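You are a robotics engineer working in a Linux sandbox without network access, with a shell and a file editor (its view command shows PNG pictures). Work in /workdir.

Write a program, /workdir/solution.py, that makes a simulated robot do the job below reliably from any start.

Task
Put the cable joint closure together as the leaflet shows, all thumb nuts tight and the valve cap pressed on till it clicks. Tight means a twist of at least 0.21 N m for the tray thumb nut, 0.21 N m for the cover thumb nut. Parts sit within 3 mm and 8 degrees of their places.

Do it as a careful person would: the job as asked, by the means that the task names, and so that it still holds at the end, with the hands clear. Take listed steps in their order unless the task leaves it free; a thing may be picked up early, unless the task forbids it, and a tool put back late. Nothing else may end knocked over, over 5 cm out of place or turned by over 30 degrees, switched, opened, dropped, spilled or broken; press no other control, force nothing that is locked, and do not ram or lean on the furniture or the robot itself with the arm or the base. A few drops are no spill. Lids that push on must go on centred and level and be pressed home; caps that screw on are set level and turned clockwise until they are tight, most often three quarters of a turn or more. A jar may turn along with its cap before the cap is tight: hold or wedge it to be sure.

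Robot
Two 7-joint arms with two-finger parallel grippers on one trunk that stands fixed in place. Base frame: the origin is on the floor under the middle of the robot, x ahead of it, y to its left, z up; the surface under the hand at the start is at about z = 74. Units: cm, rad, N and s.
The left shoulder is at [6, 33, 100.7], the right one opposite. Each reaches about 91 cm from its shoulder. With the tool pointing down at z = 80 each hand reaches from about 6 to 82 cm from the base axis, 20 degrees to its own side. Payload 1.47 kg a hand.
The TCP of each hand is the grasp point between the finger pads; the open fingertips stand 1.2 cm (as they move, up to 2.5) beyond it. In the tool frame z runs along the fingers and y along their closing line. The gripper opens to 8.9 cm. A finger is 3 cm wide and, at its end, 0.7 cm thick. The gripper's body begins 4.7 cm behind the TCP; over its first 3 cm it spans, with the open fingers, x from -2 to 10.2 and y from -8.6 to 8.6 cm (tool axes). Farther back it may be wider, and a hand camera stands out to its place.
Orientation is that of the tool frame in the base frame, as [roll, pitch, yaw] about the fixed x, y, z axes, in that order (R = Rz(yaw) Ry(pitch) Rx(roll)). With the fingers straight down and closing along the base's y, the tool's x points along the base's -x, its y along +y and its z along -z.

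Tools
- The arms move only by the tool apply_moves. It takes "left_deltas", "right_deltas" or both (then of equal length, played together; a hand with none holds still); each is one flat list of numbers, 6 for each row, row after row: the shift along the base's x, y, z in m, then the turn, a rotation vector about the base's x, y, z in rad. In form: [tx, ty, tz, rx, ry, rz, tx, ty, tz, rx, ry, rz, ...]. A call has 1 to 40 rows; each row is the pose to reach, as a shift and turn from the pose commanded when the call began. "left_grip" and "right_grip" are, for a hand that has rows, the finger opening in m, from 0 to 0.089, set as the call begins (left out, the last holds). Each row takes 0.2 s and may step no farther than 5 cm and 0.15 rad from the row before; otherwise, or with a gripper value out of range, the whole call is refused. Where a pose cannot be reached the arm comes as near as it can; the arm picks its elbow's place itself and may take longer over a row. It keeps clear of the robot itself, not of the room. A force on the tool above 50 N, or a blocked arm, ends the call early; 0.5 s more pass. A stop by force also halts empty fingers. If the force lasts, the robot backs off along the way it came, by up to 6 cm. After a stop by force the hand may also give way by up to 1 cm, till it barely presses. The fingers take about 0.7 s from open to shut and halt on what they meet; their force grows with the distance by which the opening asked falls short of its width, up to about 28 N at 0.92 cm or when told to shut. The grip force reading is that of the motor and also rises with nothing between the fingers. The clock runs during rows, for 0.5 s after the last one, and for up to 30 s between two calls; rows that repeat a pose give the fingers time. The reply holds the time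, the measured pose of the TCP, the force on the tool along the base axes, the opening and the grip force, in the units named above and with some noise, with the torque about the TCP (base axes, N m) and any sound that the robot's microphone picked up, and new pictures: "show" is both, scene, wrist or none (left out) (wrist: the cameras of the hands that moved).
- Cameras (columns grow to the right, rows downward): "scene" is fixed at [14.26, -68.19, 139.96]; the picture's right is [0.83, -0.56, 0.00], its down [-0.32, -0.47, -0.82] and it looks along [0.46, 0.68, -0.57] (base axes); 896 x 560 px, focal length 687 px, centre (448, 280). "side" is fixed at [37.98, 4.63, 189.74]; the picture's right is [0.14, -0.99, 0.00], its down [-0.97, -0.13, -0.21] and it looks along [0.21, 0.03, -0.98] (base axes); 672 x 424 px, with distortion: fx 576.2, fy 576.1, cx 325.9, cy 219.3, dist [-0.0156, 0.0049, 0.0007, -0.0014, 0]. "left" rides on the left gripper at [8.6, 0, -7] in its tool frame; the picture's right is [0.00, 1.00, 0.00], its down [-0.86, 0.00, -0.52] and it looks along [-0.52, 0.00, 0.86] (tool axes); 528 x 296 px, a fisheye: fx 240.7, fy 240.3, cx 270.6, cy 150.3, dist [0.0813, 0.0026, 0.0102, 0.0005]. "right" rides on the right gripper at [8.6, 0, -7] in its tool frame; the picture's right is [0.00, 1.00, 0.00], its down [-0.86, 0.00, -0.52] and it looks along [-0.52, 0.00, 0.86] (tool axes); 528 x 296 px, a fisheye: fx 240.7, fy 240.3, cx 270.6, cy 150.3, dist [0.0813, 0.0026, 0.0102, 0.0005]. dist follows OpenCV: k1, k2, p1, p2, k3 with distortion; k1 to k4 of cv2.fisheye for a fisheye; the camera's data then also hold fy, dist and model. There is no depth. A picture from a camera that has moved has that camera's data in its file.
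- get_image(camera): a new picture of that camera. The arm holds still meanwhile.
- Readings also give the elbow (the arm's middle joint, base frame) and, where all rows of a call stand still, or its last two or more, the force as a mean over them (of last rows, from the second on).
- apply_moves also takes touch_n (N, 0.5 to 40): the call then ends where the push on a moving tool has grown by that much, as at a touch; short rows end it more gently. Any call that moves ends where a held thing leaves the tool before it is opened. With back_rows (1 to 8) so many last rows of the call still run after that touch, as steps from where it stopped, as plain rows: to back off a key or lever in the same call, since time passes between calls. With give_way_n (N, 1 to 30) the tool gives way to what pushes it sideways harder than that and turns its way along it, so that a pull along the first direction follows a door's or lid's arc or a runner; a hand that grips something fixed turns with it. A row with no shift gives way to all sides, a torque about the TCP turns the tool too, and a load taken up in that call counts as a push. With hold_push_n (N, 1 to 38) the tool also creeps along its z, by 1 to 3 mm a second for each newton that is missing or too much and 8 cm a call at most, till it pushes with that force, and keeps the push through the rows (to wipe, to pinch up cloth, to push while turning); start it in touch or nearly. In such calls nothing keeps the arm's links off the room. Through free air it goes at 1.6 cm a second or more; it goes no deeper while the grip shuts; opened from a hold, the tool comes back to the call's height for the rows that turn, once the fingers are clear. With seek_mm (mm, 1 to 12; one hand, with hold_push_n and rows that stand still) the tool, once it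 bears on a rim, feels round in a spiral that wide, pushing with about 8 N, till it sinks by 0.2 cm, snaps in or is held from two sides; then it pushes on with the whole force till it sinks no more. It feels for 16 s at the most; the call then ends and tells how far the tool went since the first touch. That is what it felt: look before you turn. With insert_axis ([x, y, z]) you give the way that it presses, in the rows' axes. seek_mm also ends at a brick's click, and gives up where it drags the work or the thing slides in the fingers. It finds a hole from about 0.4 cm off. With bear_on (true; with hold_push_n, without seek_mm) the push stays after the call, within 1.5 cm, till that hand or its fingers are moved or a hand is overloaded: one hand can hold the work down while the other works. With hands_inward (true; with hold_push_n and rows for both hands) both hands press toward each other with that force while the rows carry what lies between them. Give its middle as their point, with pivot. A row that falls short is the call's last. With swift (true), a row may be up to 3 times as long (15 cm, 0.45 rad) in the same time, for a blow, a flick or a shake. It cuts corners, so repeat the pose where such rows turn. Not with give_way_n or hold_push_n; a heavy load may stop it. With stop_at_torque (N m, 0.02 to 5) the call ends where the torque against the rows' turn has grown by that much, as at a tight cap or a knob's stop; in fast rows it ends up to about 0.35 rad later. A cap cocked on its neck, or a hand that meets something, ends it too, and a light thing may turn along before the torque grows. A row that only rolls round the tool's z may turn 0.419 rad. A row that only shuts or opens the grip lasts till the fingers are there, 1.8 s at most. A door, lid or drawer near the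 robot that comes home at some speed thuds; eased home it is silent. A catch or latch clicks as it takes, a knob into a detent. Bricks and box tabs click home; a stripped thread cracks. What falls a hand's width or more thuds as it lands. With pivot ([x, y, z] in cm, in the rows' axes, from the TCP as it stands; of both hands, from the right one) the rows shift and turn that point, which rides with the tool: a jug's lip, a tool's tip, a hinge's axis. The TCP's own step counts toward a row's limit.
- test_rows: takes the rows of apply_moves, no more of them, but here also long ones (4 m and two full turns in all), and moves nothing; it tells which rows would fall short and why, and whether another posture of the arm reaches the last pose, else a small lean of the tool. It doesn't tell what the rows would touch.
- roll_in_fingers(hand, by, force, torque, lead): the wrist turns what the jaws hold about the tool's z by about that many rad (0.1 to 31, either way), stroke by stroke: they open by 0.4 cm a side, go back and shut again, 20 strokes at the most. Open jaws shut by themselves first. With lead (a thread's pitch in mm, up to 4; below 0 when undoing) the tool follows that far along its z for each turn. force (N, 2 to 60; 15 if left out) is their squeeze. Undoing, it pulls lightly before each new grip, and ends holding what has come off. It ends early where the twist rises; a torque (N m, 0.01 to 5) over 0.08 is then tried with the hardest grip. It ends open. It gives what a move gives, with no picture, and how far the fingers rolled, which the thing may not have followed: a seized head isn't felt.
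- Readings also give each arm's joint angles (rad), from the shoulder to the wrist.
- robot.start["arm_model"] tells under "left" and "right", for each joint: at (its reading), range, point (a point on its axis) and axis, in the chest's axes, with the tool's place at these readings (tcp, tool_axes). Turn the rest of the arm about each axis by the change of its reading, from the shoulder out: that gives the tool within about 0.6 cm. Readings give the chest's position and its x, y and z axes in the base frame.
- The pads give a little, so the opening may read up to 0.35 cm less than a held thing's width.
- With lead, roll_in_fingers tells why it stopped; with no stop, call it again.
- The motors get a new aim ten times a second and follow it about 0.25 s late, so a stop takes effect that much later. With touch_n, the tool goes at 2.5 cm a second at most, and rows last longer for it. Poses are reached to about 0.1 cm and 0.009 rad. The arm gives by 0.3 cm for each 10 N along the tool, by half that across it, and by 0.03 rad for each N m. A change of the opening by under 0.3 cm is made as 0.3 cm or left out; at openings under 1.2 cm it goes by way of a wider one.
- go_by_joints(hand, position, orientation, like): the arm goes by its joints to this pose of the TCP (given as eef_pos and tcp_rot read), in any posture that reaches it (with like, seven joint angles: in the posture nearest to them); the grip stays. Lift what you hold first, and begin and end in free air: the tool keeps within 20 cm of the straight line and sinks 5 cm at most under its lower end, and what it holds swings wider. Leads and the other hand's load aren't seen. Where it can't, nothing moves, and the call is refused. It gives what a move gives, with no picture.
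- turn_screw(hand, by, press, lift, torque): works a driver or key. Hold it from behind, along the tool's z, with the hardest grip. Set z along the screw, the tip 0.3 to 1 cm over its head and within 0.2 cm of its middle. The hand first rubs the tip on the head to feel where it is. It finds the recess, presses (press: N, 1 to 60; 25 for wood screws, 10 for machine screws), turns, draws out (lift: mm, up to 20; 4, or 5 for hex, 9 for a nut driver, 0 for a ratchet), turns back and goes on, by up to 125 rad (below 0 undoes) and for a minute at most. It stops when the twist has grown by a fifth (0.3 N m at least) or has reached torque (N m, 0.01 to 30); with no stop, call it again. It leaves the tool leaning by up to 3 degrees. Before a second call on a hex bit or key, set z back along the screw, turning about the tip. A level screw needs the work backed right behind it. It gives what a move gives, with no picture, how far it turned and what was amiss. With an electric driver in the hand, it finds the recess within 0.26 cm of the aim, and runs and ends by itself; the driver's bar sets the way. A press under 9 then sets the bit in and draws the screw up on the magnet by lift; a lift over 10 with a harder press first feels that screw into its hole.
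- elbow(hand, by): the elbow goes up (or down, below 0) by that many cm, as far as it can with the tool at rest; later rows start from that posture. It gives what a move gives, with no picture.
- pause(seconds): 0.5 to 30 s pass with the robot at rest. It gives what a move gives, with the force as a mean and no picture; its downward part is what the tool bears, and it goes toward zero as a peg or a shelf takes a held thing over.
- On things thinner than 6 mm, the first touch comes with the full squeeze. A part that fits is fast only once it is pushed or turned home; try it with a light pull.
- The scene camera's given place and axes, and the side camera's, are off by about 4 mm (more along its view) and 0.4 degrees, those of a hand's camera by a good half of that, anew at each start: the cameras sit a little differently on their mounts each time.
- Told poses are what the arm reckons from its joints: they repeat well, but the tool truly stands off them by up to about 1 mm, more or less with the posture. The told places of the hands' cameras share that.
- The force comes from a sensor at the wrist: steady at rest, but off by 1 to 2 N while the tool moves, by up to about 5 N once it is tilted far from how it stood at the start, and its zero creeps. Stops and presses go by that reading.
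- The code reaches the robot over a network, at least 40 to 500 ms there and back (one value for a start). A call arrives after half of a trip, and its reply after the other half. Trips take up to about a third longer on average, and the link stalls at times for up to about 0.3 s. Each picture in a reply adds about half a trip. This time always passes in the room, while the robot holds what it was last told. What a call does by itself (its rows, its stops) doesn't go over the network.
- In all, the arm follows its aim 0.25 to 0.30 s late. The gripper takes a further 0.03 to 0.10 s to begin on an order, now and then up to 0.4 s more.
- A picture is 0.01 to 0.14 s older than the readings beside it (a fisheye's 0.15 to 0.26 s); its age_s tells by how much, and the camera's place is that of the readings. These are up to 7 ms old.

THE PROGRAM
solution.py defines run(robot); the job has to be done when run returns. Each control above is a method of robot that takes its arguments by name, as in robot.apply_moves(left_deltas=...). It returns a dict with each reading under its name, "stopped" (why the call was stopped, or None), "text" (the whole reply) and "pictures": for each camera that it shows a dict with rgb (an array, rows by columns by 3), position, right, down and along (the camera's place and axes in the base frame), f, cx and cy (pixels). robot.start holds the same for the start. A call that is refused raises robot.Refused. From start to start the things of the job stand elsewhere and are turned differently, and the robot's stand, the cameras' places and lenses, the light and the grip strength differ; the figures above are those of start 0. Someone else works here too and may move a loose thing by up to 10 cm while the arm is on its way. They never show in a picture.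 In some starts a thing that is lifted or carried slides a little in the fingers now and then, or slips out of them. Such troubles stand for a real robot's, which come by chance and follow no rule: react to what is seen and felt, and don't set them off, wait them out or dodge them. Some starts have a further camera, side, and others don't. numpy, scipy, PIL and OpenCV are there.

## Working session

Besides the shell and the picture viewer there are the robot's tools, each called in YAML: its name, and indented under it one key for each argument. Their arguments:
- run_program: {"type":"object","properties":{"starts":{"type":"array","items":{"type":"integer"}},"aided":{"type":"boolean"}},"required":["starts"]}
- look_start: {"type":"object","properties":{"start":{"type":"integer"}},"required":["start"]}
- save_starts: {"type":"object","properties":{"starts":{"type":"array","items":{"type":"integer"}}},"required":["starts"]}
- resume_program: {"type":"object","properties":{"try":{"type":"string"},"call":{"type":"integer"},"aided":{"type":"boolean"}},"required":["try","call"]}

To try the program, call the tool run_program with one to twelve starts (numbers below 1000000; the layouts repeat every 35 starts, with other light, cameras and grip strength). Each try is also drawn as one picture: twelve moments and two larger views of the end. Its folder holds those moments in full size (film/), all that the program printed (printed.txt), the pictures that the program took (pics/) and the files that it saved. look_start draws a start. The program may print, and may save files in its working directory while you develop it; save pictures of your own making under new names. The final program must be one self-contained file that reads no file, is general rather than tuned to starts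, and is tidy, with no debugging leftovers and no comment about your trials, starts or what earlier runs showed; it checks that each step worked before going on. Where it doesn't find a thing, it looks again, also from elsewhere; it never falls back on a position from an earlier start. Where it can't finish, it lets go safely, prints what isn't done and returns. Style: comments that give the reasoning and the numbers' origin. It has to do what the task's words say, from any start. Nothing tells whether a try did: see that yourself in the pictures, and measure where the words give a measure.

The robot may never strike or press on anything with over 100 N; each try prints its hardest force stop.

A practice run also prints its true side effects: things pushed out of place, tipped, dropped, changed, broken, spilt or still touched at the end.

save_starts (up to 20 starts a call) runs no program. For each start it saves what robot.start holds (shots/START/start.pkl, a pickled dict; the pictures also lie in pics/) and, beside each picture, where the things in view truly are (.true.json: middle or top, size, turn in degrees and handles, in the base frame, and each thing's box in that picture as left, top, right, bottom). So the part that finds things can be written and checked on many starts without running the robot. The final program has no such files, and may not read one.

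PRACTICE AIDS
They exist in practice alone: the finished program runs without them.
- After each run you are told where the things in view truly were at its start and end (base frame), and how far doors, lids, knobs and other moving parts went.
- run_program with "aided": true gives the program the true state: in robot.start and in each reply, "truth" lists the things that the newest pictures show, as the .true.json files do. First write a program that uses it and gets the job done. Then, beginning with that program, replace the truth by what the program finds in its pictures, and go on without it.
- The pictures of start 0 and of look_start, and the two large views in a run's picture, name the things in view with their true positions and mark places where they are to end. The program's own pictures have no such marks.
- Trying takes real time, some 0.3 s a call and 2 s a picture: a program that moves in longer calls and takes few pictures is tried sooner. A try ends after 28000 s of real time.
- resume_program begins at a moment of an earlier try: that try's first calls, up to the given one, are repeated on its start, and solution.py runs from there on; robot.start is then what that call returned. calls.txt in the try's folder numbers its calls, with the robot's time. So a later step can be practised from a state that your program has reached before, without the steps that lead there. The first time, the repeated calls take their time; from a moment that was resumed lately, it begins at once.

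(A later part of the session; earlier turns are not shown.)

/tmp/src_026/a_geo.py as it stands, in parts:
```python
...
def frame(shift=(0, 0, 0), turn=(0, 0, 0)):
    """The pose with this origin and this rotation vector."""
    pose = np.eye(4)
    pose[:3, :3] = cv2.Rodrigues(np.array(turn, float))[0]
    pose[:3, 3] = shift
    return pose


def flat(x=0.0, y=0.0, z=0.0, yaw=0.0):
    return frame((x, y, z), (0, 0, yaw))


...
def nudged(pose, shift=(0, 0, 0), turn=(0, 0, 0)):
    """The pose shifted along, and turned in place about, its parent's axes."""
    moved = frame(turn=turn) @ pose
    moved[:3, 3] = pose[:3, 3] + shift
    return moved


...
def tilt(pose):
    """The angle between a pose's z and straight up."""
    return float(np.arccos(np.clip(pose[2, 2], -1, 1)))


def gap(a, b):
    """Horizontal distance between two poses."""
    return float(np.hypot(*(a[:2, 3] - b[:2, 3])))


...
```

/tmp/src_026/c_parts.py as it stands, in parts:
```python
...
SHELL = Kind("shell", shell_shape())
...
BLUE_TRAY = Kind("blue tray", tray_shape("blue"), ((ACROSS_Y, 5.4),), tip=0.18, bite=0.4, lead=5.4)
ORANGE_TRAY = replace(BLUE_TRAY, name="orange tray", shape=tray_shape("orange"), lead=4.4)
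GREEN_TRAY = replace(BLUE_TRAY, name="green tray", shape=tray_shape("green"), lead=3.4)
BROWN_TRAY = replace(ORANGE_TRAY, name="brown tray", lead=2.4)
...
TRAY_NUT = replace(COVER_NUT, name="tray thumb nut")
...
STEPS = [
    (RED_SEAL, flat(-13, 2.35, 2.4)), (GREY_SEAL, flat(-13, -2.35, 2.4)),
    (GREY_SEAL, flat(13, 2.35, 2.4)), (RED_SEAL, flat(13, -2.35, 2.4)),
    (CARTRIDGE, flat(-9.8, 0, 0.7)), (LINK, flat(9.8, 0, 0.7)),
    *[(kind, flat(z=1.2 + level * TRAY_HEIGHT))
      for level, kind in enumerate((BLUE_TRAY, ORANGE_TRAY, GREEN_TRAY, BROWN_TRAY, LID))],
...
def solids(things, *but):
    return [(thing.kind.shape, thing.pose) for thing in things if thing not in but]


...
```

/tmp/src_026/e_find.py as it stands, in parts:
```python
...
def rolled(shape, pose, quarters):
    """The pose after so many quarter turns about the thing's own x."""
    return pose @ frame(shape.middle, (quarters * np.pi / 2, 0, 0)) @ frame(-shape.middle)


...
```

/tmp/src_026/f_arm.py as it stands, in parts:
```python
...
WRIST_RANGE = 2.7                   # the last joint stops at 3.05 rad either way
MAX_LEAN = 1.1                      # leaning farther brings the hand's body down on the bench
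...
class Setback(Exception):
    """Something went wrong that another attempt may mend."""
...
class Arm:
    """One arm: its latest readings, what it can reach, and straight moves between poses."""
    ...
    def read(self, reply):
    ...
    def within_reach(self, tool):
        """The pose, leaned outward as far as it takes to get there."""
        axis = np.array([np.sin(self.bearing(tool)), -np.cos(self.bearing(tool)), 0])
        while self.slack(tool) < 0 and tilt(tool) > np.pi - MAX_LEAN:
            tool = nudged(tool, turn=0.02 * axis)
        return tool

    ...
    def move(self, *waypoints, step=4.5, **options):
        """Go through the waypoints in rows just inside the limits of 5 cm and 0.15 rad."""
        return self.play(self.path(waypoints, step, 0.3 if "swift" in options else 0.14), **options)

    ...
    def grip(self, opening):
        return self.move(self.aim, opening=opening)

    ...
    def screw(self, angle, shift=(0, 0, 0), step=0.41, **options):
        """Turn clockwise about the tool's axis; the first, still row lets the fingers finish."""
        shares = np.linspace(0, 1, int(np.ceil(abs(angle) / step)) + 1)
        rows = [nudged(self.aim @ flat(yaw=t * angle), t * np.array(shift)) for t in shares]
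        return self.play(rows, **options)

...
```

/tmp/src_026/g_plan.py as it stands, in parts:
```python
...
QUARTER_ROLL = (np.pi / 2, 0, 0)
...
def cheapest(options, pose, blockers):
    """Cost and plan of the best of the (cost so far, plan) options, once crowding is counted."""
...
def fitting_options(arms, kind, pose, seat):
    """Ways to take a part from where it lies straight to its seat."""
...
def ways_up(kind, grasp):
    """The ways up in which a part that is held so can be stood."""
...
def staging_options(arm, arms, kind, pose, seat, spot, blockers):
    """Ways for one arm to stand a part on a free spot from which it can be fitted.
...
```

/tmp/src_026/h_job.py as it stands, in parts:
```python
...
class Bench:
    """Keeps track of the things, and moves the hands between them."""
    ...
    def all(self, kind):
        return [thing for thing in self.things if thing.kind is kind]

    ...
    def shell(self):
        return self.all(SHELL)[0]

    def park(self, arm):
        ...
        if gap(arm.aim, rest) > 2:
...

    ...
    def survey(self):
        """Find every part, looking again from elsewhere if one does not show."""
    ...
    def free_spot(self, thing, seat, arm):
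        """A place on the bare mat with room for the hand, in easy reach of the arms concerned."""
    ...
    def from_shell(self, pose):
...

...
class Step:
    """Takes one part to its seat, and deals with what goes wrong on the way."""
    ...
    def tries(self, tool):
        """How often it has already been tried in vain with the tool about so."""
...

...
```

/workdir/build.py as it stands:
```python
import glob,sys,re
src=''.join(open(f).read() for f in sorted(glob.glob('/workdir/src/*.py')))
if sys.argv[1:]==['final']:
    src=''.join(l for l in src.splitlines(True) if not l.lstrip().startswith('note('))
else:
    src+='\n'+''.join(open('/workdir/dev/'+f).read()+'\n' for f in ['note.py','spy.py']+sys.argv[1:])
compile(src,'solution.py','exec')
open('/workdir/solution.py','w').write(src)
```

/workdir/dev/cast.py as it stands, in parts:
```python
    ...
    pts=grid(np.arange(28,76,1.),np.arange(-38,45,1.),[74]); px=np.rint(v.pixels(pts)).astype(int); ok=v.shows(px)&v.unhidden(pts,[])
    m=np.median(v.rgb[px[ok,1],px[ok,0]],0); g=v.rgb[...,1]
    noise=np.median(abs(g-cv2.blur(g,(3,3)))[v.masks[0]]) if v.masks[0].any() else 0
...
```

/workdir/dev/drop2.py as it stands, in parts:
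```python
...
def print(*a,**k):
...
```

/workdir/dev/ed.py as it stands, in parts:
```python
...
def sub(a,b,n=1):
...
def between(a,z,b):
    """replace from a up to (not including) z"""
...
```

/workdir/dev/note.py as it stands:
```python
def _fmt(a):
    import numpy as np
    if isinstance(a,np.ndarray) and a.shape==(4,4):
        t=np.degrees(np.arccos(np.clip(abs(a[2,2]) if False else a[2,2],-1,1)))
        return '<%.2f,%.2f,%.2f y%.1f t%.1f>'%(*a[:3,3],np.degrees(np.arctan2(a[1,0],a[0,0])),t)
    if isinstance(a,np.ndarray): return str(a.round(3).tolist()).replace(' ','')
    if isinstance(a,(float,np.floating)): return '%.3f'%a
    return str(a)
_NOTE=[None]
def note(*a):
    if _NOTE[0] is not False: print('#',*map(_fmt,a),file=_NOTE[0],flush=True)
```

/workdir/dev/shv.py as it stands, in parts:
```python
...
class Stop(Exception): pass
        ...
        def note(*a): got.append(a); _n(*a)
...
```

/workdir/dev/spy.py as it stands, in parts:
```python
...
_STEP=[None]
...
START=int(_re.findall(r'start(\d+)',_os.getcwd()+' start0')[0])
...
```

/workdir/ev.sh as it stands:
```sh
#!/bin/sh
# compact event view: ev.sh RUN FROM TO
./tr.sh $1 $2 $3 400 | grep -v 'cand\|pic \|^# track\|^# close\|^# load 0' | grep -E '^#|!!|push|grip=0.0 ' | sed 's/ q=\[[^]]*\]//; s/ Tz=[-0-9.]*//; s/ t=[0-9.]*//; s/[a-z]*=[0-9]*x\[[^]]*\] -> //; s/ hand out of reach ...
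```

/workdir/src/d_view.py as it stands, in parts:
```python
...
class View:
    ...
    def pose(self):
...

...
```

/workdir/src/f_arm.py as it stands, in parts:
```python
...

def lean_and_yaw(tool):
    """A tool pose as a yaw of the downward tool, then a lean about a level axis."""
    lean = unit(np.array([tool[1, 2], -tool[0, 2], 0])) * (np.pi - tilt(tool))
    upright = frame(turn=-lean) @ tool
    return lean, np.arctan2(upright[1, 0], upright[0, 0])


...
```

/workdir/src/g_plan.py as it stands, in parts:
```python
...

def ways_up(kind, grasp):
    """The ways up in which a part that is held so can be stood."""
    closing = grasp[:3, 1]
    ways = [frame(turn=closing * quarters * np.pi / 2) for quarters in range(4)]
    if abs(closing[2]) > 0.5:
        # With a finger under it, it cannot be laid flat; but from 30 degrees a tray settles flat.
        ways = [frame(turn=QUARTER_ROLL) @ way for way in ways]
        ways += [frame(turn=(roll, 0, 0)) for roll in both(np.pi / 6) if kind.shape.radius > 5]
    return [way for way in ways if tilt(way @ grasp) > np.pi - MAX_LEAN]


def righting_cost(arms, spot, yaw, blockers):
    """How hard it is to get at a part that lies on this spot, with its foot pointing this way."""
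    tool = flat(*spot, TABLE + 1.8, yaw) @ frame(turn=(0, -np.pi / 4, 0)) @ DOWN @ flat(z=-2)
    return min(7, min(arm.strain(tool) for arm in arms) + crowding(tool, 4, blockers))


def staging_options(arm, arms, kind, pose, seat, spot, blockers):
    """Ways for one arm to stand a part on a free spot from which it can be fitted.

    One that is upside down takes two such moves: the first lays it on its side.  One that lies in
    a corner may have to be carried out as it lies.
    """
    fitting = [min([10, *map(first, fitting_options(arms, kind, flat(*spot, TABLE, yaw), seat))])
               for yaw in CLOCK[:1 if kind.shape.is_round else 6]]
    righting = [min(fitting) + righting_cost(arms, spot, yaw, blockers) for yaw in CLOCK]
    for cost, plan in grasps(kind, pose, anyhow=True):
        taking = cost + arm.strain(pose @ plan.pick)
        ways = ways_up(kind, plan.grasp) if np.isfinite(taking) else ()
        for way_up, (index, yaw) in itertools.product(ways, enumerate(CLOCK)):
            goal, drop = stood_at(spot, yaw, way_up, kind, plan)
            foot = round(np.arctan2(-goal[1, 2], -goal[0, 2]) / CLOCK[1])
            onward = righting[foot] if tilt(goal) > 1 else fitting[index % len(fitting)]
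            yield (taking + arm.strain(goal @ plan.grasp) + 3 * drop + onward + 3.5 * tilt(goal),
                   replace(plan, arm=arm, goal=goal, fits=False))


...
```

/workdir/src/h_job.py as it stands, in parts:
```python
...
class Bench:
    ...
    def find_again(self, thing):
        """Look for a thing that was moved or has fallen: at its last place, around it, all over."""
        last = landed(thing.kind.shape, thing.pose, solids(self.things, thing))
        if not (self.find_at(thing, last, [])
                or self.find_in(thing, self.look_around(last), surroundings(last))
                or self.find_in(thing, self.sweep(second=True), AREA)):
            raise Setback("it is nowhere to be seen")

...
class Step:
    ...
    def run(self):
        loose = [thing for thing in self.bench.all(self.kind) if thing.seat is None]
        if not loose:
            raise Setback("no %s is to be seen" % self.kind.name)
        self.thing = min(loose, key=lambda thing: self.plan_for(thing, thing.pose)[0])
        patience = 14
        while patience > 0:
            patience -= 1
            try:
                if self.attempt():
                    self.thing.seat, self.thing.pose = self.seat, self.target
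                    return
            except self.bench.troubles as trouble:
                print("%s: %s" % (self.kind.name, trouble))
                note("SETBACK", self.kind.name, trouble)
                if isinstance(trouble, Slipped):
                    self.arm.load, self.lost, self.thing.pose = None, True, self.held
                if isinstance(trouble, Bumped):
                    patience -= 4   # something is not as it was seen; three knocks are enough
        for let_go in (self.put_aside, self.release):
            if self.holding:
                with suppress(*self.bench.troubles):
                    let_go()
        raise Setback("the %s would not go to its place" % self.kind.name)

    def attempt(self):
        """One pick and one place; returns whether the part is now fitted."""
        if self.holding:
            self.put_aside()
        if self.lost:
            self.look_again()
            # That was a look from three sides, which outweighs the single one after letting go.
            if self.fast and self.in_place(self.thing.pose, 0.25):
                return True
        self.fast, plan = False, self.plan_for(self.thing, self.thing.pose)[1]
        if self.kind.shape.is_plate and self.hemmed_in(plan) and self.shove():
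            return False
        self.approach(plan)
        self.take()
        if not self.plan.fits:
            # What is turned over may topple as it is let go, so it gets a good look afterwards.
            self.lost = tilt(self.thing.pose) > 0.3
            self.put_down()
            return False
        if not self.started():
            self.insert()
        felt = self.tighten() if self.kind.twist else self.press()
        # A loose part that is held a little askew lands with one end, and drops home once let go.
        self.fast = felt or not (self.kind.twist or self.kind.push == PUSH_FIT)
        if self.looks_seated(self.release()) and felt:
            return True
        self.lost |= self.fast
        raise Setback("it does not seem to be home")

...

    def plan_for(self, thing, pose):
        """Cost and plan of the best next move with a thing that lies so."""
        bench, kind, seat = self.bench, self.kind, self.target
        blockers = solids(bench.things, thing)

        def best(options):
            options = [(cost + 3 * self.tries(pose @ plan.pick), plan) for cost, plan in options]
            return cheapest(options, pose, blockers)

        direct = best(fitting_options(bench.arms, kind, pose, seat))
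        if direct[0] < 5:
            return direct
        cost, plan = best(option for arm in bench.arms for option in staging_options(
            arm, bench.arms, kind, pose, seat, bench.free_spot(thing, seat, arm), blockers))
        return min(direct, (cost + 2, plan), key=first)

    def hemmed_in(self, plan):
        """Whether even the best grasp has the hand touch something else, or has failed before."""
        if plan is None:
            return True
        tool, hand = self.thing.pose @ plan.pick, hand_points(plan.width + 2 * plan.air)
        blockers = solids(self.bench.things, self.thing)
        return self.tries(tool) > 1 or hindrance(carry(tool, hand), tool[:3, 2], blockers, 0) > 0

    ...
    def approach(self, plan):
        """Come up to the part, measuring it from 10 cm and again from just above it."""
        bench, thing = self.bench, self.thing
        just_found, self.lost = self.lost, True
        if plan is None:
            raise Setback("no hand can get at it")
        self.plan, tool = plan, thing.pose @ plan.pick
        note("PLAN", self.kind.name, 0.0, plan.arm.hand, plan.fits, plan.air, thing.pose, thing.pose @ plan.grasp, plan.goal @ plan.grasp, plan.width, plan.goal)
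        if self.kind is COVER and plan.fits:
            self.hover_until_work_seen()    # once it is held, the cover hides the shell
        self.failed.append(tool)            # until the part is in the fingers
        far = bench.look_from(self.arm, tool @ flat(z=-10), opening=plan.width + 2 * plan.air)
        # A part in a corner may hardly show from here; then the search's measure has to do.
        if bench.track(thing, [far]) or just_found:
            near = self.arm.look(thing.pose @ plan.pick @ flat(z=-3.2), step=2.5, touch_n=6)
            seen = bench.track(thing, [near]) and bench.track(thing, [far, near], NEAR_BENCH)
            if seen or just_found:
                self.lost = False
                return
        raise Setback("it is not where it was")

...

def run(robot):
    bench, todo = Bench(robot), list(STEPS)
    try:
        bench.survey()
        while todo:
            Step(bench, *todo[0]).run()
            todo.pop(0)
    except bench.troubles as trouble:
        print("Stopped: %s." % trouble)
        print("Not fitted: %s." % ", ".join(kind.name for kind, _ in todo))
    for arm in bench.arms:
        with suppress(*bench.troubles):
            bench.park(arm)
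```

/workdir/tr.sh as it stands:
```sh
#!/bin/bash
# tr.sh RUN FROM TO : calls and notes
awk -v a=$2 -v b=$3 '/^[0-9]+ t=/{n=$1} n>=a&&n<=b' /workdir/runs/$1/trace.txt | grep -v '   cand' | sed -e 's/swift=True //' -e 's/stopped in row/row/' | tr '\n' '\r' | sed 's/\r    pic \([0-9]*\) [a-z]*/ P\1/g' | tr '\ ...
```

save_starts:
  starts: [460,461,462,463,464,465,466,467,468,469,470,471,472,473,474,475,476,477,478,479]

```text
shots/460: start.pkl, pics/000_scene.true.json, pics/000_right.true.json, pics/000_left.true.json, pics/000_side.true.json
shots/461: start.pkl, pics/000_scene.true.json, pics/000_right.true.json, pics/000_left.true.json, pics/000_side.true.json
shots/462: start.pkl, pics/000_scene.true.json, pics/000_right.true.json, pics/000_left.true.json, pics/000_side.true.json
shots/463: start.pkl, pics/000_scene.true.json, pics/000_right.true.json, pics/000_left.true.json, pics/000_side.true.json
shots/464: start.pkl, pics/000_scene.true.json, pics/000_right.true.json, pics/000_left.true.json, pics/000_side.true.json
shots/465: start.pkl, pics/000_scene.true.json, pics/000_right.true.json, pics/000_left.true.json, pics/000_side.true.json
shots/466: start.pkl, pics/000_scene.true.json, pics/000_right.true.json, pics/000_left.true.json, pics/000_side.true.json
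shots/467: start.pkl, pics/000_scene.true.json, pics/000_right.true.json, pics/000_left.true.json, pics/000_side.true.json
shots/468: start.pkl, pics/000_scene.true.json, pics/000_right.true.json, pics/000_left.true.json, pics/000_side.true.json
shots/469: start.pkl, pics/000_scene.true.json, pics/000_right.true.json, pics/000_left.true.json, pics/000_side.true.json
shots/470: start.pkl, pics/000_scene.true.json, pics/000_right.true.json, pics/000_left.true.json, pics/000_side.true.json
shots/471: start.pkl, pics/000_scene.true.json, pics/000_right.true.json, pics/000_left.true.json, pics/000_side.true.json
shots/472: start.pkl, pics/000_scene.true.json, pics/000_right.true.json, pics/000_left.true.json, pics/000_side.true.json
shots/473: start.pkl, pics/000_scene.true.json, pics/000_right.true.json, pics/000_left.true.json, pics/000_side.true.json
shots/474: start.pkl, pics/000_scene.true.json, pics/000_right.true.json, pics/000_left.true.json, pics/000_side.true.json
shots/475: start.pkl, pics/000_scene.true.json, pics/000_right.true.json, pics/000_left.true.json, pics/000_side.true.json
shots/476: start.pkl, pics/000_scene.true.json, pics/000_right.true.json, pics/000_left.true.json, pics/000_side.true.json
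shots/477: start.pkl, pics/000_scene.true.json, pics/000_right.true.json, pics/000_left.true.json, pics/000_side.true.json
shots/478: start.pkl, pics/000_scene.true.json, pics/000_right.true.json, pics/000_left.true.json, pics/000_side.true.json
shots/479: start.pkl, pics/000_scene.true.json, pics/000_right.true.json, pics/000_left.true.json, pics/000_side.true.json
```

save_starts:
  starts: [480,481,482,483,484,485,486,487,488,489,490,491,492,493,494,495,496,497,498,499]

```text
shots/480: start.pkl, pics/000_scene.true.json, pics/000_right.true.json, pics/000_left.true.json, pics/000_side.true.json
shots/481: start.pkl, pics/000_scene.true.json, pics/000_right.true.json, pics/000_left.true.json, pics/000_side.true.json
shots/482: start.pkl, pics/000_scene.true.json, pics/000_right.true.json, pics/000_left.true.json, pics/000_side.true.json
shots/483: start.pkl, pics/000_scene.true.json, pics/000_right.true.json, pics/000_left.true.json, pics/000_side.true.json
shots/484: start.pkl, pics/000_scene.true.json, pics/000_right.true.json, pics/000_left.true.json, pics/000_side.true.json
shots/485: start.pkl, pics/000_scene.true.json, pics/000_right.true.json, pics/000_left.true.json, pics/000_side.true.json
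shots/486: start.pkl, pics/000_scene.true.json, pics/000_right.true.json, pics/000_left.true.json, pics/000_side.true.json
shots/487: start.pkl, pics/000_scene.true.json, pics/000_right.true.json, pics/000_left.true.json, pics/000_side.true.json
shots/488: start.pkl, pics/000_scene.true.json, pics/000_right.true.json, pics/000_left.true.json, pics/000_side.true.json
shots/489: start.pkl, pics/000_scene.true.json, pics/000_right.true.json, pics/000_left.true.json, pics/000_side.true.json
shots/490: start.pkl, pics/000_scene.true.json, pics/000_right.true.json, pics/000_left.true.json, pics/000_side.true.json
shots/491: start.pkl, pics/000_scene.true.json, pics/000_right.true.json, pics/000_left.true.json, pics/000_side.true.json
shots/492: start.pkl, pics/000_scene.true.json, pics/000_right.true.json, pics/000_left.true.json, pics/000_side.true.json
shots/493: start.pkl, pics/000_scene.true.json, pics/000_right.true.json, pics/000_left.true.json, pics/000_side.true.json
shots/494: start.pkl, pics/000_scene.true.json, pics/000_right.true.json, pics/000_left.true.json, pics/000_side.true.json
shots/495: start.pkl, pics/000_scene.true.json, pics/000_right.true.json, pics/000_left.true.json, pics/000_side.true.json
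shots/496: start.pkl, pics/000_scene.true.json, pics/000_right.true.json, pics/000_left.true.json, pics/000_side.true.json
shots/497: start.pkl, pics/000_scene.true.json, pics/000_right.true.json, pics/000_left.true.json, pics/000_side.true.json
shots/498: start.pkl, pics/000_scene.true.json, pics/000_right.true.json, pics/000_left.true.json, pics/000_side.true.json
shots/499: start.pkl, pics/000_scene.true.json, pics/000_right.true.json, pics/000_left.true.json, pics/000_side.true.json
```

save_starts:
  starts: [500,501,502,503,504,505,506,507,508,509,510,511,512,513,514,515,516,517,518,519]

```text
shots/500: start.pkl, pics/000_scene.true.json, pics/000_right.true.json, pics/000_left.true.json, pics/000_side.true.json
shots/501: start.pkl, pics/000_scene.true.json, pics/000_right.true.json, pics/000_left.true.json, pics/000_side.true.json
shots/502: start.pkl, pics/000_scene.true.json, pics/000_right.true.json, pics/000_left.true.json, pics/000_side.true.json
shots/503: start.pkl, pics/000_scene.true.json, pics/000_right.true.json, pics/000_left.true.json, pics/000_side.true.json
shots/504: start.pkl, pics/000_scene.true.json, pics/000_right.true.json, pics/000_left.true.json, pics/000_side.true.json
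shots/505: start.pkl, pics/000_scene.true.json, pics/000_right.true.json, pics/000_left.true.json, pics/000_side.true.json
shots/506: start.pkl, pics/000_scene.true.json, pics/000_right.true.json, pics/000_left.true.json, pics/000_side.true.json
shots/507: start.pkl, pics/000_scene.true.json, pics/000_right.true.json, pics/000_left.true.json, pics/000_side.true.json
shots/508: start.pkl, pics/000_scene.true.json, pics/000_right.true.json, pics/000_left.true.json, pics/000_side.true.json
shots/509: start.pkl, pics/000_scene.true.json, pics/000_right.true.json, pics/000_left.true.json, pics/000_side.true.json
shots/510: start.pkl, pics/000_scene.true.json, pics/000_right.true.json, pics/000_left.true.json, pics/000_side.true.json
shots/511: start.pkl, pics/000_scene.true.json, pics/000_right.true.json, pics/000_left.true.json, pics/000_side.true.json
shots/512: start.pkl, pics/000_scene.true.json, pics/000_right.true.json, pics/000_left.true.json, pics/000_side.true.json
shots/513: start.pkl, pics/000_scene.true.json, pics/000_right.true.json, pics/000_left.true.json, pics/000_side.true.json
shots/514: start.pkl, pics/000_scene.true.json, pics/000_right.true.json, pics/000_left.true.json, pics/000_side.true.json
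shots/515: start.pkl, pics/000_scene.true.json, pics/000_right.true.json, pics/000_left.true.json, pics/000_side.true.json
shots/516: start.pkl, pics/000_scene.true.json, pics/000_right.true.json, pics/000_left.true.json, pics/000_side.true.json
shots/517: start.pkl, pics/000_scene.true.json, pics/000_right.true.json, pics/000_left.true.json, pics/000_side.true.json
shots/518: start.pkl, pics/000_scene.true.json, pics/000_right.true.json, pics/000_left.true.json, pics/000_side.true.json
shots/519: start.pkl, pics/000_scene.true.json, pics/000_right.true.json, pics/000_left.true.json, pics/000_side.true.json
```

save_starts:
  starts: [520,521,522,523,524,525,526,527,528,529,530,531,532,533,534,535,536,537,538,539]

```text
shots/520: start.pkl, pics/000_scene.true.json, pics/000_right.true.json, pics/000_left.true.json, pics/000_side.true.json
shots/521: start.pkl, pics/000_scene.true.json, pics/000_right.true.json, pics/000_left.true.json, pics/000_side.true.json
shots/522: start.pkl, pics/000_scene.true.json, pics/000_right.true.json, pics/000_left.true.json, pics/000_side.true.json
shots/523: start.pkl, pics/000_scene.true.json, pics/000_right.true.json, pics/000_left.true.json, pics/000_side.true.json
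shots/524: start.pkl, pics/000_scene.true.json, pics/000_right.true.json, pics/000_left.true.json, pics/000_side.true.json
shots/525: start.pkl, pics/000_scene.true.json, pics/000_right.true.json, pics/000_left.true.json, pics/000_side.true.json
shots/526: start.pkl, pics/000_scene.true.json, pics/000_right.true.json, pics/000_left.true.json, pics/000_side.true.json
shots/527: start.pkl, pics/000_scene.true.json, pics/000_right.true.json, pics/000_left.true.json, pics/000_side.true.json
shots/528: start.pkl, pics/000_scene.true.json, pics/000_right.true.json, pics/000_left.true.json, pics/000_side.true.json
shots/529: start.pkl, pics/000_scene.true.json, pics/000_right.true.json, pics/000_left.true.json, pics/000_side.true.json
shots/530: start.pkl, pics/000_scene.true.json, pics/000_right.true.json, pics/000_left.true.json, pics/000_side.true.json
shots/531: start.pkl, pics/000_scene.true.json, pics/000_right.true.json, pics/000_left.true.json, pics/000_side.true.json
shots/532: start.pkl, pics/000_scene.true.json, pics/000_right.true.json, pics/000_left.true.json, pics/000_side.true.json
shots/533: start.pkl, pics/000_scene.true.json, pics/000_right.true.json, pics/000_left.true.json, pics/000_side.true.json
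shots/534: start.pkl, pics/000_scene.true.json, pics/000_right.true.json, pics/000_left.true.json, pics/000_side.true.json
shots/535: start.pkl, pics/000_scene.true.json, pics/000_right.true.json, pics/000_left.true.json, pics/000_side.true.json
shots/536: start.pkl, pics/000_scene.true.json, pics/000_right.true.json, pics/000_left.true.json, pics/000_side.true.json
shots/537: start.pkl, pics/000_scene.true.json, pics/000_right.true.json, pics/000_left.true.json, pics/000_side.true.json
shots/538: start.pkl, pics/000_scene.true.json, pics/000_right.true.json, pics/000_left.true.json, pics/000_side.true.json
shots/539: start.pkl, pics/000_scene.true.json, pics/000_right.true.json, pics/000_left.true.json, pics/000_side.true.json
```

save_starts:
  starts: [540,541,542,543,544,545,546,547,548,549,550,551,552,553,554,555,556,557,558,559]

```text
shots/540: start.pkl, pics/000_scene.true.json, pics/000_right.true.json, pics/000_left.true.json, pics/000_side.true.json
shots/541: start.pkl, pics/000_scene.true.json, pics/000_right.true.json, pics/000_left.true.json, pics/000_side.true.json
shots/542: start.pkl, pics/000_scene.true.json, pics/000_right.true.json, pics/000_left.true.json, pics/000_side.true.json
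shots/543: start.pkl, pics/000_scene.true.json, pics/000_right.true.json, pics/000_left.true.json, pics/000_side.true.json
shots/544: start.pkl, pics/000_scene.true.json, pics/000_right.true.json, pics/000_left.true.json, pics/000_side.true.json
shots/545: start.pkl, pics/000_scene.true.json, pics/000_right.true.json, pics/000_left.true.json, pics/000_side.true.json
shots/546: start.pkl, pics/000_scene.true.json, pics/000_right.true.json, pics/000_left.true.json, pics/000_side.true.json
shots/547: start.pkl, pics/000_scene.true.json, pics/000_right.true.json, pics/000_left.true.json, pics/000_side.true.json
shots/548: start.pkl, pics/000_scene.true.json, pics/000_right.true.json, pics/000_left.true.json, pics/000_side.true.json
shots/549: start.pkl, pics/000_scene.true.json, pics/000_right.true.json, pics/000_left.true.json, pics/000_side.true.json
shots/550: start.pkl, pics/000_scene.true.json, pics/000_right.true.json, pics/000_left.true.json, pics/000_side.true.json
shots/551: start.pkl, pics/000_scene.true.json, pics/000_right.true.json, pics/000_left.true.json, pics/000_side.true.json
shots/552: start.pkl, pics/000_scene.true.json, pics/000_right.true.json, pics/000_left.true.json, pics/000_side.true.json
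shots/553: start.pkl, pics/000_scene.true.json, pics/000_right.true.json, pics/000_left.true.json, pics/000_side.true.json
shots/554: start.pkl, pics/000_scene.true.json, pics/000_right.true.json, pics/000_left.true.json, pics/000_side.true.json
shots/555: start.pkl, pics/000_scene.true.json, pics/000_right.true.json, pics/000_left.true.json, pics/000_side.true.json
shots/556: start.pkl, pics/000_scene.true.json, pics/000_right.true.json, pics/000_left.true.json, pics/000_side.true.json
shots/557: start.pkl, pics/000_scene.true.json, pics/000_right.true.json, pics/000_left.true.json, pics/000_side.true.json
shots/558: start.pkl, pics/000_scene.true.json, pics/000_right.true.json, pics/000_left.true.json, pics/000_side.true.json
shots/559: start.pkl, pics/000_scene.true.json, pics/000_right.true.json, pics/000_left.true.json, pics/000_side.true.json
```

save_starts:
  starts: [560,561,562,563,564,565,566,567,568,569,570,571,572,573,574,575,576,577,578,579]

```text
shots/560: start.pkl, pics/000_scene.true.json, pics/000_right.true.json, pics/000_left.true.json, pics/000_side.true.json
shots/561: start.pkl, pics/000_scene.true.json, pics/000_right.true.json, pics/000_left.true.json, pics/000_side.true.json
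shots/562: start.pkl, pics/000_scene.true.json, pics/000_right.true.json, pics/000_left.true.json, pics/000_side.true.json
shots/563: start.pkl, pics/000_scene.true.json, pics/000_right.true.json, pics/000_left.true.json, pics/000_side.true.json
shots/564: start.pkl, pics/000_scene.true.json, pics/000_right.true.json, pics/000_left.true.json, pics/000_side.true.json
shots/565: start.pkl, pics/000_scene.true.json, pics/000_right.true.json, pics/000_left.true.json, pics/000_side.true.json
shots/566: start.pkl, pics/000_scene.true.json, pics/000_right.true.json, pics/000_left.true.json, pics/000_side.true.json
shots/567: start.pkl, pics/000_scene.true.json, pics/000_right.true.json, pics/000_left.true.json, pics/000_side.true.json
shots/568: start.pkl, pics/000_scene.true.json, pics/000_right.true.json, pics/000_left.true.json, pics/000_side.true.json
shots/569: start.pkl, pics/000_scene.true.json, pics/000_right.true.json, pics/000_left.true.json, pics/000_side.true.json
shots/570: start.pkl, pics/000_scene.true.json, pics/000_right.true.json, pics/000_left.true.json, pics/000_side.true.json
shots/571: start.pkl, pics/000_scene.true.json, pics/000_right.true.json, pics/000_left.true.json, pics/000_side.true.json
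shots/572: start.pkl, pics/000_scene.true.json, pics/000_right.true.json, pics/000_left.true.json, pics/000_side.true.json
shots/573: start.pkl, pics/000_scene.true.json, pics/000_right.true.json, pics/000_left.true.json, pics/000_side.true.json
shots/574: start.pkl, pics/000_scene.true.json, pics/000_right.true.json, pics/000_left.true.json, pics/000_side.true.json
shots/575: start.pkl, pics/000_scene.true.json, pics/000_right.true.json, pics/000_left.true.json, pics/000_side.true.json
shots/576: start.pkl, pics/000_scene.true.json, pics/000_right.true.json, pics/000_left.true.json, pics/000_side.true.json
shots/577: start.pkl, pics/000_scene.true.json, pics/000_right.true.json, pics/000_left.true.json, pics/000_side.true.json
shots/578: start.pkl, pics/000_scene.true.json, pics/000_right.true.json, pics/000_left.true.json, pics/000_side.true.json
shots/579: start.pkl, pics/000_scene.true.json, pics/000_right.true.json, pics/000_left.true.json, pics/000_side.true.json
```

```bash
cd /workdir && sed -i 's/m=np.median(v.rgb\[px\[ok,1\],px\[ok,0\]\],0)/m=c.mat/' dev/cast.py && python3 dev/cast.py | head -6 && python3 /tmp/t3.py | head -7
```

```text
668
R/G 214l:0.70 415l:0.71 175r:0.73 198r:0.74 357r:0.74 517r:0.74 539l:0.82 546r:0.92 310l:0.93 565r:0.93 449l:0.94 411l:0.94 392r:1.17
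B/G 392r:0.98 449l:1.01 411l:1.03 388l:1.03 546r:1.04 565r:1.04 24r:1.13 461r:1.23 429l:1.23 181r:1.23 175r:1.23 181l:1.25 308r:1.48
G 472l:118.90 429l:123.55 209l:125.00 480r:125.31 525l:127.34 190r:127.34 350l:168.18 330r:218.51 456l:219.60 192r:221.49 387r:225.11 27r:226.37 25r:227.63
noise 2r:0.44 2l:0.44 175r:0.44 181r:0.44 184r:0.44 187l:0.44 231l:0.78 560l:1.44 468l:1.44 524r:1.44 428r:1.44 432l:1.44 566r:1.44
sharp 184l:0.24 477l:0.25 460r:0.25 430l:0.25 256r:0.25 444l:0.25 418l:0.36 202r:0.51 351r:0.51 219r:0.52 372r:0.53 16r:0.54 493r:0.54
new/old G 449l:0.91 392r:0.93 308r:0.95 219r:0.98 175r:0.98 10l:1.00 180r:1.01 143r:1.02 546r:1.02 310l:1.07 565r:1.11
new/old R/B 357r:0.89 308r:0.91 415r:0.95 464r:0.95 517r:0.95 26l:1.00 310l:1.02 565r:1.25 411l:1.28 449l:1.29 392r:1.67
first G 410r:0.91 470r:0.92 410l:0.92 25r:0.92 508r:0.92 36r:1.00 5l:1.06 559l:1.06 355l:1.06 439r:1.06 507l:1.07
first R/B 192r:0.96 487r:0.96 410r:0.97 226r:0.97 576r:0.97 289l:0.99 460l:1.00 432r:1.00 6r:1.00 386l:1.00 2r:1.00
mat share 534r:0.24 490r:0.24 208r:0.24 308r:0.29 357r:0.30 526r:0.51 406l:0.62 221l:0.62 551l:0.62 306l:0.63 411l:0.63
shell sat 392r:0.05 558r:0.06 384l:0.06 505l:0.06 194r:0.07 28l:0.10 208r:0.18 534r:0.18 193r:0.19 208l:0.20 357r:0.20
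shell val 208r:0.26 208l:0.27 490r:0.30 23l:0.31 534r:0.31 333r:0.37 2r:0.42 192r:0.42 17r:0.42 538r:0.42 308r:0.45
```

```bash
cd /workdir && ./ev.sh 026_start388 185 251 190 | tail -32; echo; grep -n "" runs/026_start391/trace.txt | grep -v "pic " | sed -n '/found again brown tray <34/,$p' | sed 's/ q=\[[^]]*\]//; s/ Tz=[-0-9.]*//; s/[a-z]*=[0-9]*x\[[^]]*\] -> //' | grep -E '#|!!' | cut -c1-200 | head -24
```

```text
194 right_grip=0.0 p=[28.79,9.15,76.47] F=[0.8,0.6,1.2] w=5.39 g=25.2
# gripped -0.010 [-0.016,0.043,-0.013]
# inhand green tray 0.009 [-0.047,-0.024,0.067] 0.004 0.731 0.733 0.806
197 touch_n=4.0 p=[29.24,9.91,79.65] F=[0.5,0.6,1.0] w=5.39 g=25.6 !! row 23 : touch
# found again green tray <33.94,1.37,75.71 y119.1 t174.6>
# PLAN green tray right False 0.700 <33.94,1.37,75.71 y119.1 t174.6> <34.46,0.46,76.84 y118.2 t125.3> <29.49,9.39,82.15 y120.0 t150.0> 5.400 <30.00,8.50,81.00 y112.3 t90.0>
208 right_grip=0.0 p=[34.52,0.46,76.76] F=[0.4,0.6,1.1] w=5.39 g=26.1
# gripped -0.010 [0.012,0.005,-0.001]
# inhand green tray [-0.044,-0.027,0.055] 0.004 0.711 0.711 0.790
211 touch_n=4.0 p=[29.49,9.41,82.2] F=[0.1,0.5,1.4] w=5.39 g=25.3 !! row 17 : touch
# found again green tray <33.93,1.41,75.73 y-60.8 t174.9>
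# PLAN green tray right False 0.700 <33.93,1.41,75.73 y-60.8 t174.9> <35.65,-1.68,77.07 y119.1 t125.1> <29.49,9.39,84.65 y120.0 t150.0> 5.400 <30.00,8.50,81.00 y-46.0 t90.0>
222 right_grip=0.0 p=[35.64,-1.69,77.01] F=[0.4,0.1,1.1] w=5.39 g=25.4
# gripped -0.010 [-0.011,-0.001,0.03]
# inhand green tray 0.049 [-0.038,-0.01,0.077] 0.015 0.723 0.757 0.802
225 touch_n=4.0 p=[29.51,9.48,84.71] F=[0.0,0.1,1.4] w=5.39 g=25.2 !! row 11 : touch
228 elbow hand=right by=30 -> p=[27.8,12.38,90.78] F=[0.7,0.3,1.4] w=6.01 g=0.0 !! right: row 1
# found again green tray <29.97,8.63,81.00 y-105.8 t90.0>
# PLAN green tray right False 0.700 <29.97,8.63,81.00 y-105.8 t90.0> <30.27,8.13,82.80 y120.4 t180.0> <30.29,8.00,82.80 y120.0 t180.0> 5.400 <30.00,8.50,81.00 y116.3 t90.0>
234 elbow hand=right by=30 -> p=[43.99,-49.96,97.93] F=[0.7,0.5,1.1] w=6.01 g=0.0 !! right: row 1
237 touch_n=4 p=[30.33,8.02,83.33] F=[0.6,0.4,2.0] w=6.79 g=0.1 !! row 8 : touch
238 right_grip=0.0 p=[30.27,8.08,83.37] F=[0.4,0.3,1.5] w=6.39 g=24.6
# gripped 0.990 [-0.024,-0.002,0.621]
# SETBACK green tray the fingers did not close on it
# found again green tray <29.87,8.68,81.00 y-100.3 t90.0>
# PLAN green tray left False 0.700 <29.87,8.68,81.00 y-100.3 t90.0> <30.17,8.18,82.80 y-59.7 t180.0> <30.29,-25.00,82.80 y-60.0 t180.0> 5.400 <30.00,-24.50,81.00 y-66.5 t90.0>
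247 touch_n=4 p=[30.13,8.24,83.3] F=[-0.4,0.6,1.0] w=6.76 g=0.1 !! row 8 : touch
248 left_grip=0.0 p=[30.13,8.23,83.31] F=[0.1,0.7,0.0] w=6.39 g=23.8
# gripped 0.990 [-0.046,-0.01,0.571]
# SETBACK green tray the fingers did not close on it
# SETBACK RESULT FAILED green tray too many
# END 857.900 884.023

673:# found again brown tray <34.61,-7.87,75.00 y-119.0 t180.0>
674:# PLAN brown tray 0.000 right False 0.700 <34.61,-7.87,75.00 y-119.0 t180.0> <34.83,-7.46,76.77 y61.0 t150.0> <35.39,-9.54,81.47 y120.0 t120.0> 5.400 <34.50,-8.00,81.00 y-60.1 t90.0>
677:# track brown tray 0.836 <34.59,-7.94,75.00 y-118.9 t180.0> [-0.018,-0.067,0.0]
680:# track brown tray 0.784 <34.52,-7.95,75.00 y-118.9 t180.0> [-0.068,-0.014,0.0]
681:# track brown tray 0.821 <34.55,-7.93,75.00 y-118.8 t179.9> [0.025,0.016,0.004]
684:# gripped -0.010 [0.047,-0.016,-0.006]
686:# load 0.600
689:# inhand brown tray -0.022 [-0.041,-0.004,0.048] 0.000 0.742 0.790 0.831
690:257 t=866.7 touch_n=4.0 p=[35.38,-9.5,81.41] F=[0.5,-0.2,1.1] w=5.39 g=28.1 !! stopped in row 18 (right hand): touch
700:# close 0.550 <34.47,-7.93,81.00 y63.2 t90.0>
701:#    cand orange 0.550 <34.47,-7.93,81.00 y63.2 t90.0> 3.000
704:264 t=890.2 elbow hand=right by=30 -> p=[29.31,-16.01,92.53] F=[0.7,-0.1,0.2] w=8.83 g=0.2 !! right hand out of reach, approached as far as the arm can: row 1
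711:#    cand orange 0.342 <34.51,-8.41,80.98 y-68.3 t78.3> 3.000
712:#    cand orange 0.280 <31.55,-12.79,75.97 y-153.0 t25.1> 3.000
713:#    cand orange 0.235 <34.69,3.38,76.75 y-141.0 t23.2> 3.000
714:#    cand orange 0.201 <31.73,-3.18,83.56 y119.7 t38.5> 3.000
715:#    cand orange 0.127 <35.42,-14.60,74.00 y10.3 t0.0> 3.000
719:270 t=923.7 elbow hand=left by=30 -> p=[37.24,51.87,90.73] F=[-0.1,0.5,0.2] w=8.87 g=0.0 !! left hand out of reach, approached as far as the arm can: row 1
734:278 t=942.3 elbow hand=left by=30 -> p=[35.26,26.92,90.74] F=[-0.1,0.3,0.4] w=8.87 g=0.1 !! left hand out of reach, approached as far as the arm can: row 1
738:281 t=948.2 elbow hand=right by=30 -> p=[37.37,-52.09,90.57] F=[0.6,-0.3,0.2] w=8.83 g=0.0 !! right hand out of reach, approached as far as the arm can: row 1
753:#    cand orange 0.687 <34.47,-7.90,81.00 y81.0 t90.0> 3.000
754:#    cand orange 0.443 <36.60,-63.19,74.00 y-86.9 t0.0> 3.000
755:#    cand orange 0.443 <36.60,-63.19,74.00 y-86.9 t0.0> 3.000
756:#    cand orange 0.384 <42.61,-71.20,78.61 y89.1 t148.5> 3.000
```

```bash
cd /workdir && cat > /tmp/sl.py <<'EOF'
import glob,re,collections,numpy as np
C=collections.defaultdict(list); n=0
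for f in sorted(glob.glob('/workdir/runs/0*/trace.txt')):
    b=int(f.split('/')[3][:3]); T=open(f).read()
    if 'DROP' in T or b<15 or b>22 or 'valve cap' not in T and 'no hand' not in T: continue
    n+=1; sh=None; last=None
    for l in T.splitlines():
        if m:=re.match(r'# (?:track shell|still) \S+ <([-\d.]+),([-\d.]+),\S+ y([-\d.]+)',l): sh=list(map(float,m.groups()))
        if m:=re.search(r'-> p=\[([-\d.]+),([-\d.]+),([-\d.]+)',l): last=list(map(float,m.groups()))
        if m:=re.match(r'# SETBACK (.*) it slipped',l):
            d=np.array(last[:2])-sh[:2]; a=np.radians(sh[2]); u=d@[np.cos(a),np.sin(a)]; v=d@[-np.sin(a),np.cos(a)]
            C[m.group(1)].append(('IN' if abs(u)<14 and abs(v)<8 else 'o')+'%d'%(last[2]-74))
print(n,'runs')
for k,v in C.items(): print(k,len(v),*v)
EOF
python3 /tmp/sl.py
```

```text
48 runs
brown tray 4 IN15 o3 IN15 o15
tray thumb nut 6 o7 o15 o13 o6 o6 o7
earth link 2 o9 IN14
tray lid 6 o4 IN15 o15 o7 o7 IN14
green tray 6 o14 o15 o15 o6 o14 o7
cover thumb nut 2 o6 IN15
blue tray 4 o6 o6 o12 IN15
orange tray 4 o14 o6 IN15 o14
cable seal 1 o14
blanking seal 1 o8
```

```bash
cd /workdir && cat > /tmp/ed9.py <<'EOF'
exec(open('/workdir/dev/ed.py').read())
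between('''def ways_up(kind, grasp):''','''def righting_cost''','''def ways_up(kind, grasp):
    """The ways up in which a part that is held so can be let go."""
    closing, by_faces = grasp[:3, 1], abs(grasp[2, 1]) > 0.5
    ways = [frame(turn=closing * quarters * np.pi / 2) for quarters in range(4)]
    if by_faces:
        ways = [frame(turn=QUARTER_ROLL) @ way for way in ways]
    if kind.shape.is_plate:
        # It does not stand on its end, but from a slant it lies down flat.  With a finger under
        # it, the hand can lower it to 30 degrees; turning it over lengthways, to 75 degrees.
        slant = np.radians((30, 0, 0) if by_faces else (0, 75, 0))
        ways = [*ways[::2], frame(turn=slant), frame(turn=-slant)]
    return [way for way in ways if tilt(way @ grasp) > np.pi - MAX_LEAN]


''')
sub('righting[foot] if tilt(goal) > 1 else','righting[foot] if tilt(goal) > 1.5 else')
sub('''    One that is upside down takes two such moves: the first lays it on its side.  One that lies in
    a corner may have to be carried out as it lies.''','''    A small one that is upside down takes two such moves: the first lays it on its side.  One that
    lies in a corner may have to be carried out as it lies.''')
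sub('''def lean_and_yaw(tool):''','''class Astray(Setback):
    """The part is nowhere to be seen, or lies where no hand can get at it."""


def lean_and_yaw(tool):''')
sub('raise Setback("it is nowhere to be seen")','raise Astray("it is nowhere to be seen")')
sub('raise Setback("no hand can get at it")','raise Astray("no hand can get at it")')
between('''        patience = 14
''','''    def attempt(self):''','''        self.persevere()
        self.thing.seat, self.thing.pose = self.seat, self.target

    def persevere(self):
        """Make attempts until one succeeds; else leave the part on the bench and give up."""
        patience, failure = 14, Setback
        while patience > 0:
            patience -= 1
            try:
                if self.attempt():
                    return
            except self.bench.troubles as trouble:
                print("%s: %s" % (self.kind.name, trouble))
                note("SETBACK", self.kind.name, trouble)
                if isinstance(trouble, Slipped):
                    self.arm.load, self.lost, self.thing.pose = None, True, self.held
                if isinstance(trouble, (Bumped, Astray)):
                    patience -= 4   # three knocks, or three searches in vain, are enough
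                failure = Astray if isinstance(trouble, Astray) else Setback
        for let_go in (self.put_aside, self.release):
            if self.holding:
                with suppress(*self.bench.troubles):
                    let_go()
        raise failure("the %s would not go to its place" % self.kind.name)

''')
between('''    def plan_for(self, thing, pose):''','''    def hemmed_in''','''    def best_of(self, options, thing, pose):
        options = [(cost + 3 * self.tries(pose @ plan.pick), plan) for cost, plan in options]
        return cheapest(options, pose, solids(self.bench.things, thing))

    def plan_for(self, thing, pose):
        """Cost and plan of the best next move with a thing that lies so."""
        options = fitting_options(self.bench.arms, self.kind, pose, self.target)
        direct = self.best_of(options, thing, pose)
        return direct if direct[0] < 5 else min(direct, self.plan_aside(thing, pose), key=first)

    def plan_aside(self, thing, pose):
        """Cost and plan of the best move to a free spot; the detour itself costs 2."""
        bench, seat, options = self.bench, self.target, []
        for arm in bench.arms:
            spot, blockers = bench.free_spot(thing, seat, arm), solids(bench.things, thing)
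            options += staging_options(arm, bench.arms, self.kind, pose, seat, spot, blockers)
        cost, plan = self.best_of(options, thing, pose)
        return cost + 2, plan

''')
between('''def run(robot):''',None,'''class Removal(Step):
    """Takes a part back out of the shell and leaves it on the mat."""

    plan_for = Step.plan_aside

    def run(self):
        self.thing = self.bench.all(self.kind)[0]
        self.lost, self.thing.seat = self.thing.seat is None, None
        self.persevere()

    def attempt(self):
        super().attempt()
        return self.bench.from_shell(self.thing.pose) > 1


def steps_left(bench):
    return [(kind, seat) for kind, seat in STEPS
            if not any(thing.seat is seat for thing in bench.things)]


def assemble(bench, may_undo=True):
    """Take the leaflet's steps in their order."""
    for kind, seat in steps_left(bench):
        try:
            Step(bench, kind, seat).run()
        except Astray:
            if not (kind is TRAY_NUT and may_undo):
                raise
            # The nut fits between the trays and the wall, where it can be neither seen nor taken.
            plates = [step for step in STEPS if step[0].shape.is_plate]
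            for step in [*reversed(plates), (kind, seat)]:
                Removal(bench, *step).run()
            assemble(bench, may_undo=False)
            return


def run(robot):
    bench = Bench(robot)
    try:
        bench.survey()
        assemble(bench)
    except bench.troubles as trouble:
        print("Stopped: %s." % trouble)
        print("Not fitted: %s." % ", ".join(kind.name for kind, _ in steps_left(bench)))
    for arm in bench.arms:
        with suppress(*bench.troubles):
            bench.park(arm)
''')
EOF
python3 /tmp/ed9.py; for r in 385 386 390; do ./ev.sh 026_start$r 1 999 | grep -A1 "DROP" | tail -2 | head -1;  grep -B1 "thumb nut it slipped" runs/026_start$r/trace.txt | head -1 | cut -c1-30; done
```

```text
# SETBACK DROP <58.32,12.39,86.23 y29.8 t21.5>
391 t=1242.1 left_grip=0.0 lef
# SETBACK DROP <58.00,-2.05,86.12 y-30.4 t10.5>
221 t=689.9 left_grip=0.0 left
# SETBACK DROP <51.11,11.35,86.34 y1.9 t26.4>
283 t=885.8 left_grip=0.0 left
```

```bash
cd /workdir && cat > /tmp/ed10.py <<'EOF'
exec(open('/workdir/dev/ed.py').read())
sub('''            if not (kind is TRAY_NUT and may_undo):
                raise
''','''            over_shell = gap(bench.all(kind)[0].pose, bench.shell.pose) < SHELL.shape.radius
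            if not (kind is TRAY_NUT and over_shell and may_undo):
                raise
''')
EOF
python3 /tmp/ed10.py; cat > dev/drop3.py <<'EOF'
# practice only: turn trays over, and let the tray nut fall into the shell
_rng=np.random.default_rng(START)
STEPS[:]=STEPS[4:12]
_play=Arm.play; _did=set()
def _pl(self,rows,opening=None,anchored=False,**o):
    st=_STEP[0]
    if self.holding and o.get('swift') and st is not None and st.plan.fits and st.kind is TRAY_NUT and TRAY_NUT not in _did:
        _did.add(TRAY_NUT)
        _play(self,rows,swift=True)
        self.move(self.within_reach(nudged(self.aim,st.bench.shell.pose[:3,:3]@(_rng.uniform(-4,4),_rng.choice([-3.6,3.6]),0),(0.3,0.3,0))))
        note('SETBACK DROP',st.held)
        self.grip(st.plan.width+1.2); self.grip(0)
        raise Slipped
    return _play(self,rows,opening,anchored,**o)
Arm.play=_pl
def _tight(self):
    self.arm.screw(self.arm.wound+WRIST_RANGE,step=0.3,hold_push_n=4); return True
Step.tighten=_tight
_seated=Step.looks_seated
Step.looks_seated=lambda self,view: _seated(self,view) or bool(self.kind.twist and not self.lost and np.linalg.norm((self.thing.pose-self.target)[:3,3])<0.8)
_per=Step.persevere
def _pe(self):
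    if self.kind in (BLUE_TRAY,ORANGE_TRAY,GREEN_TRAY,BROWN_TRAY)[START%2::2] and self.kind not in _did:
        _did.add(self.kind); self.thing.pose=rolled(self.kind.shape,self.thing.pose,2)
    try: _per(self); note('SETBACK RESULT ok',type(self).__name__,self.kind.name)
    except Setback as s: note('SETBACK RESULT FAILED',self.kind.name,s); raise
Step.persevere=_pe
_print=print
def print(*a,**k):
    if 'file' in k: _print(*a,**k)
EOF
cat > sum.sh <<'EOF'
#!/bin/sh
for r in runs/$1; do echo "== $r"; grep -E "SETBACK|SHOVE|found again|Error" $r/trace.txt | grep -v "slipped out\|ok Step cart\|ok Step earth" | sed 's/# //; s/SETBACK //; s/found again /@/; s/ tray//; s/\.[0-9][0-9]*//g; s/RESULT //; s/thumb //; s/Step //' | tr '\n' ';' | cut -c1-${2:-1700}; echo; done
EOF
chmod +x sum.sh; python3 build.py && OMP_NUM_THREADS=1 M=0 timeout 560 python3 mock.py 009_start111 2>&1 | grep -v '^#' | tail -4 | cut -c1-200; python3 build.py drop3.py
```

```text
off: [] unused []
```

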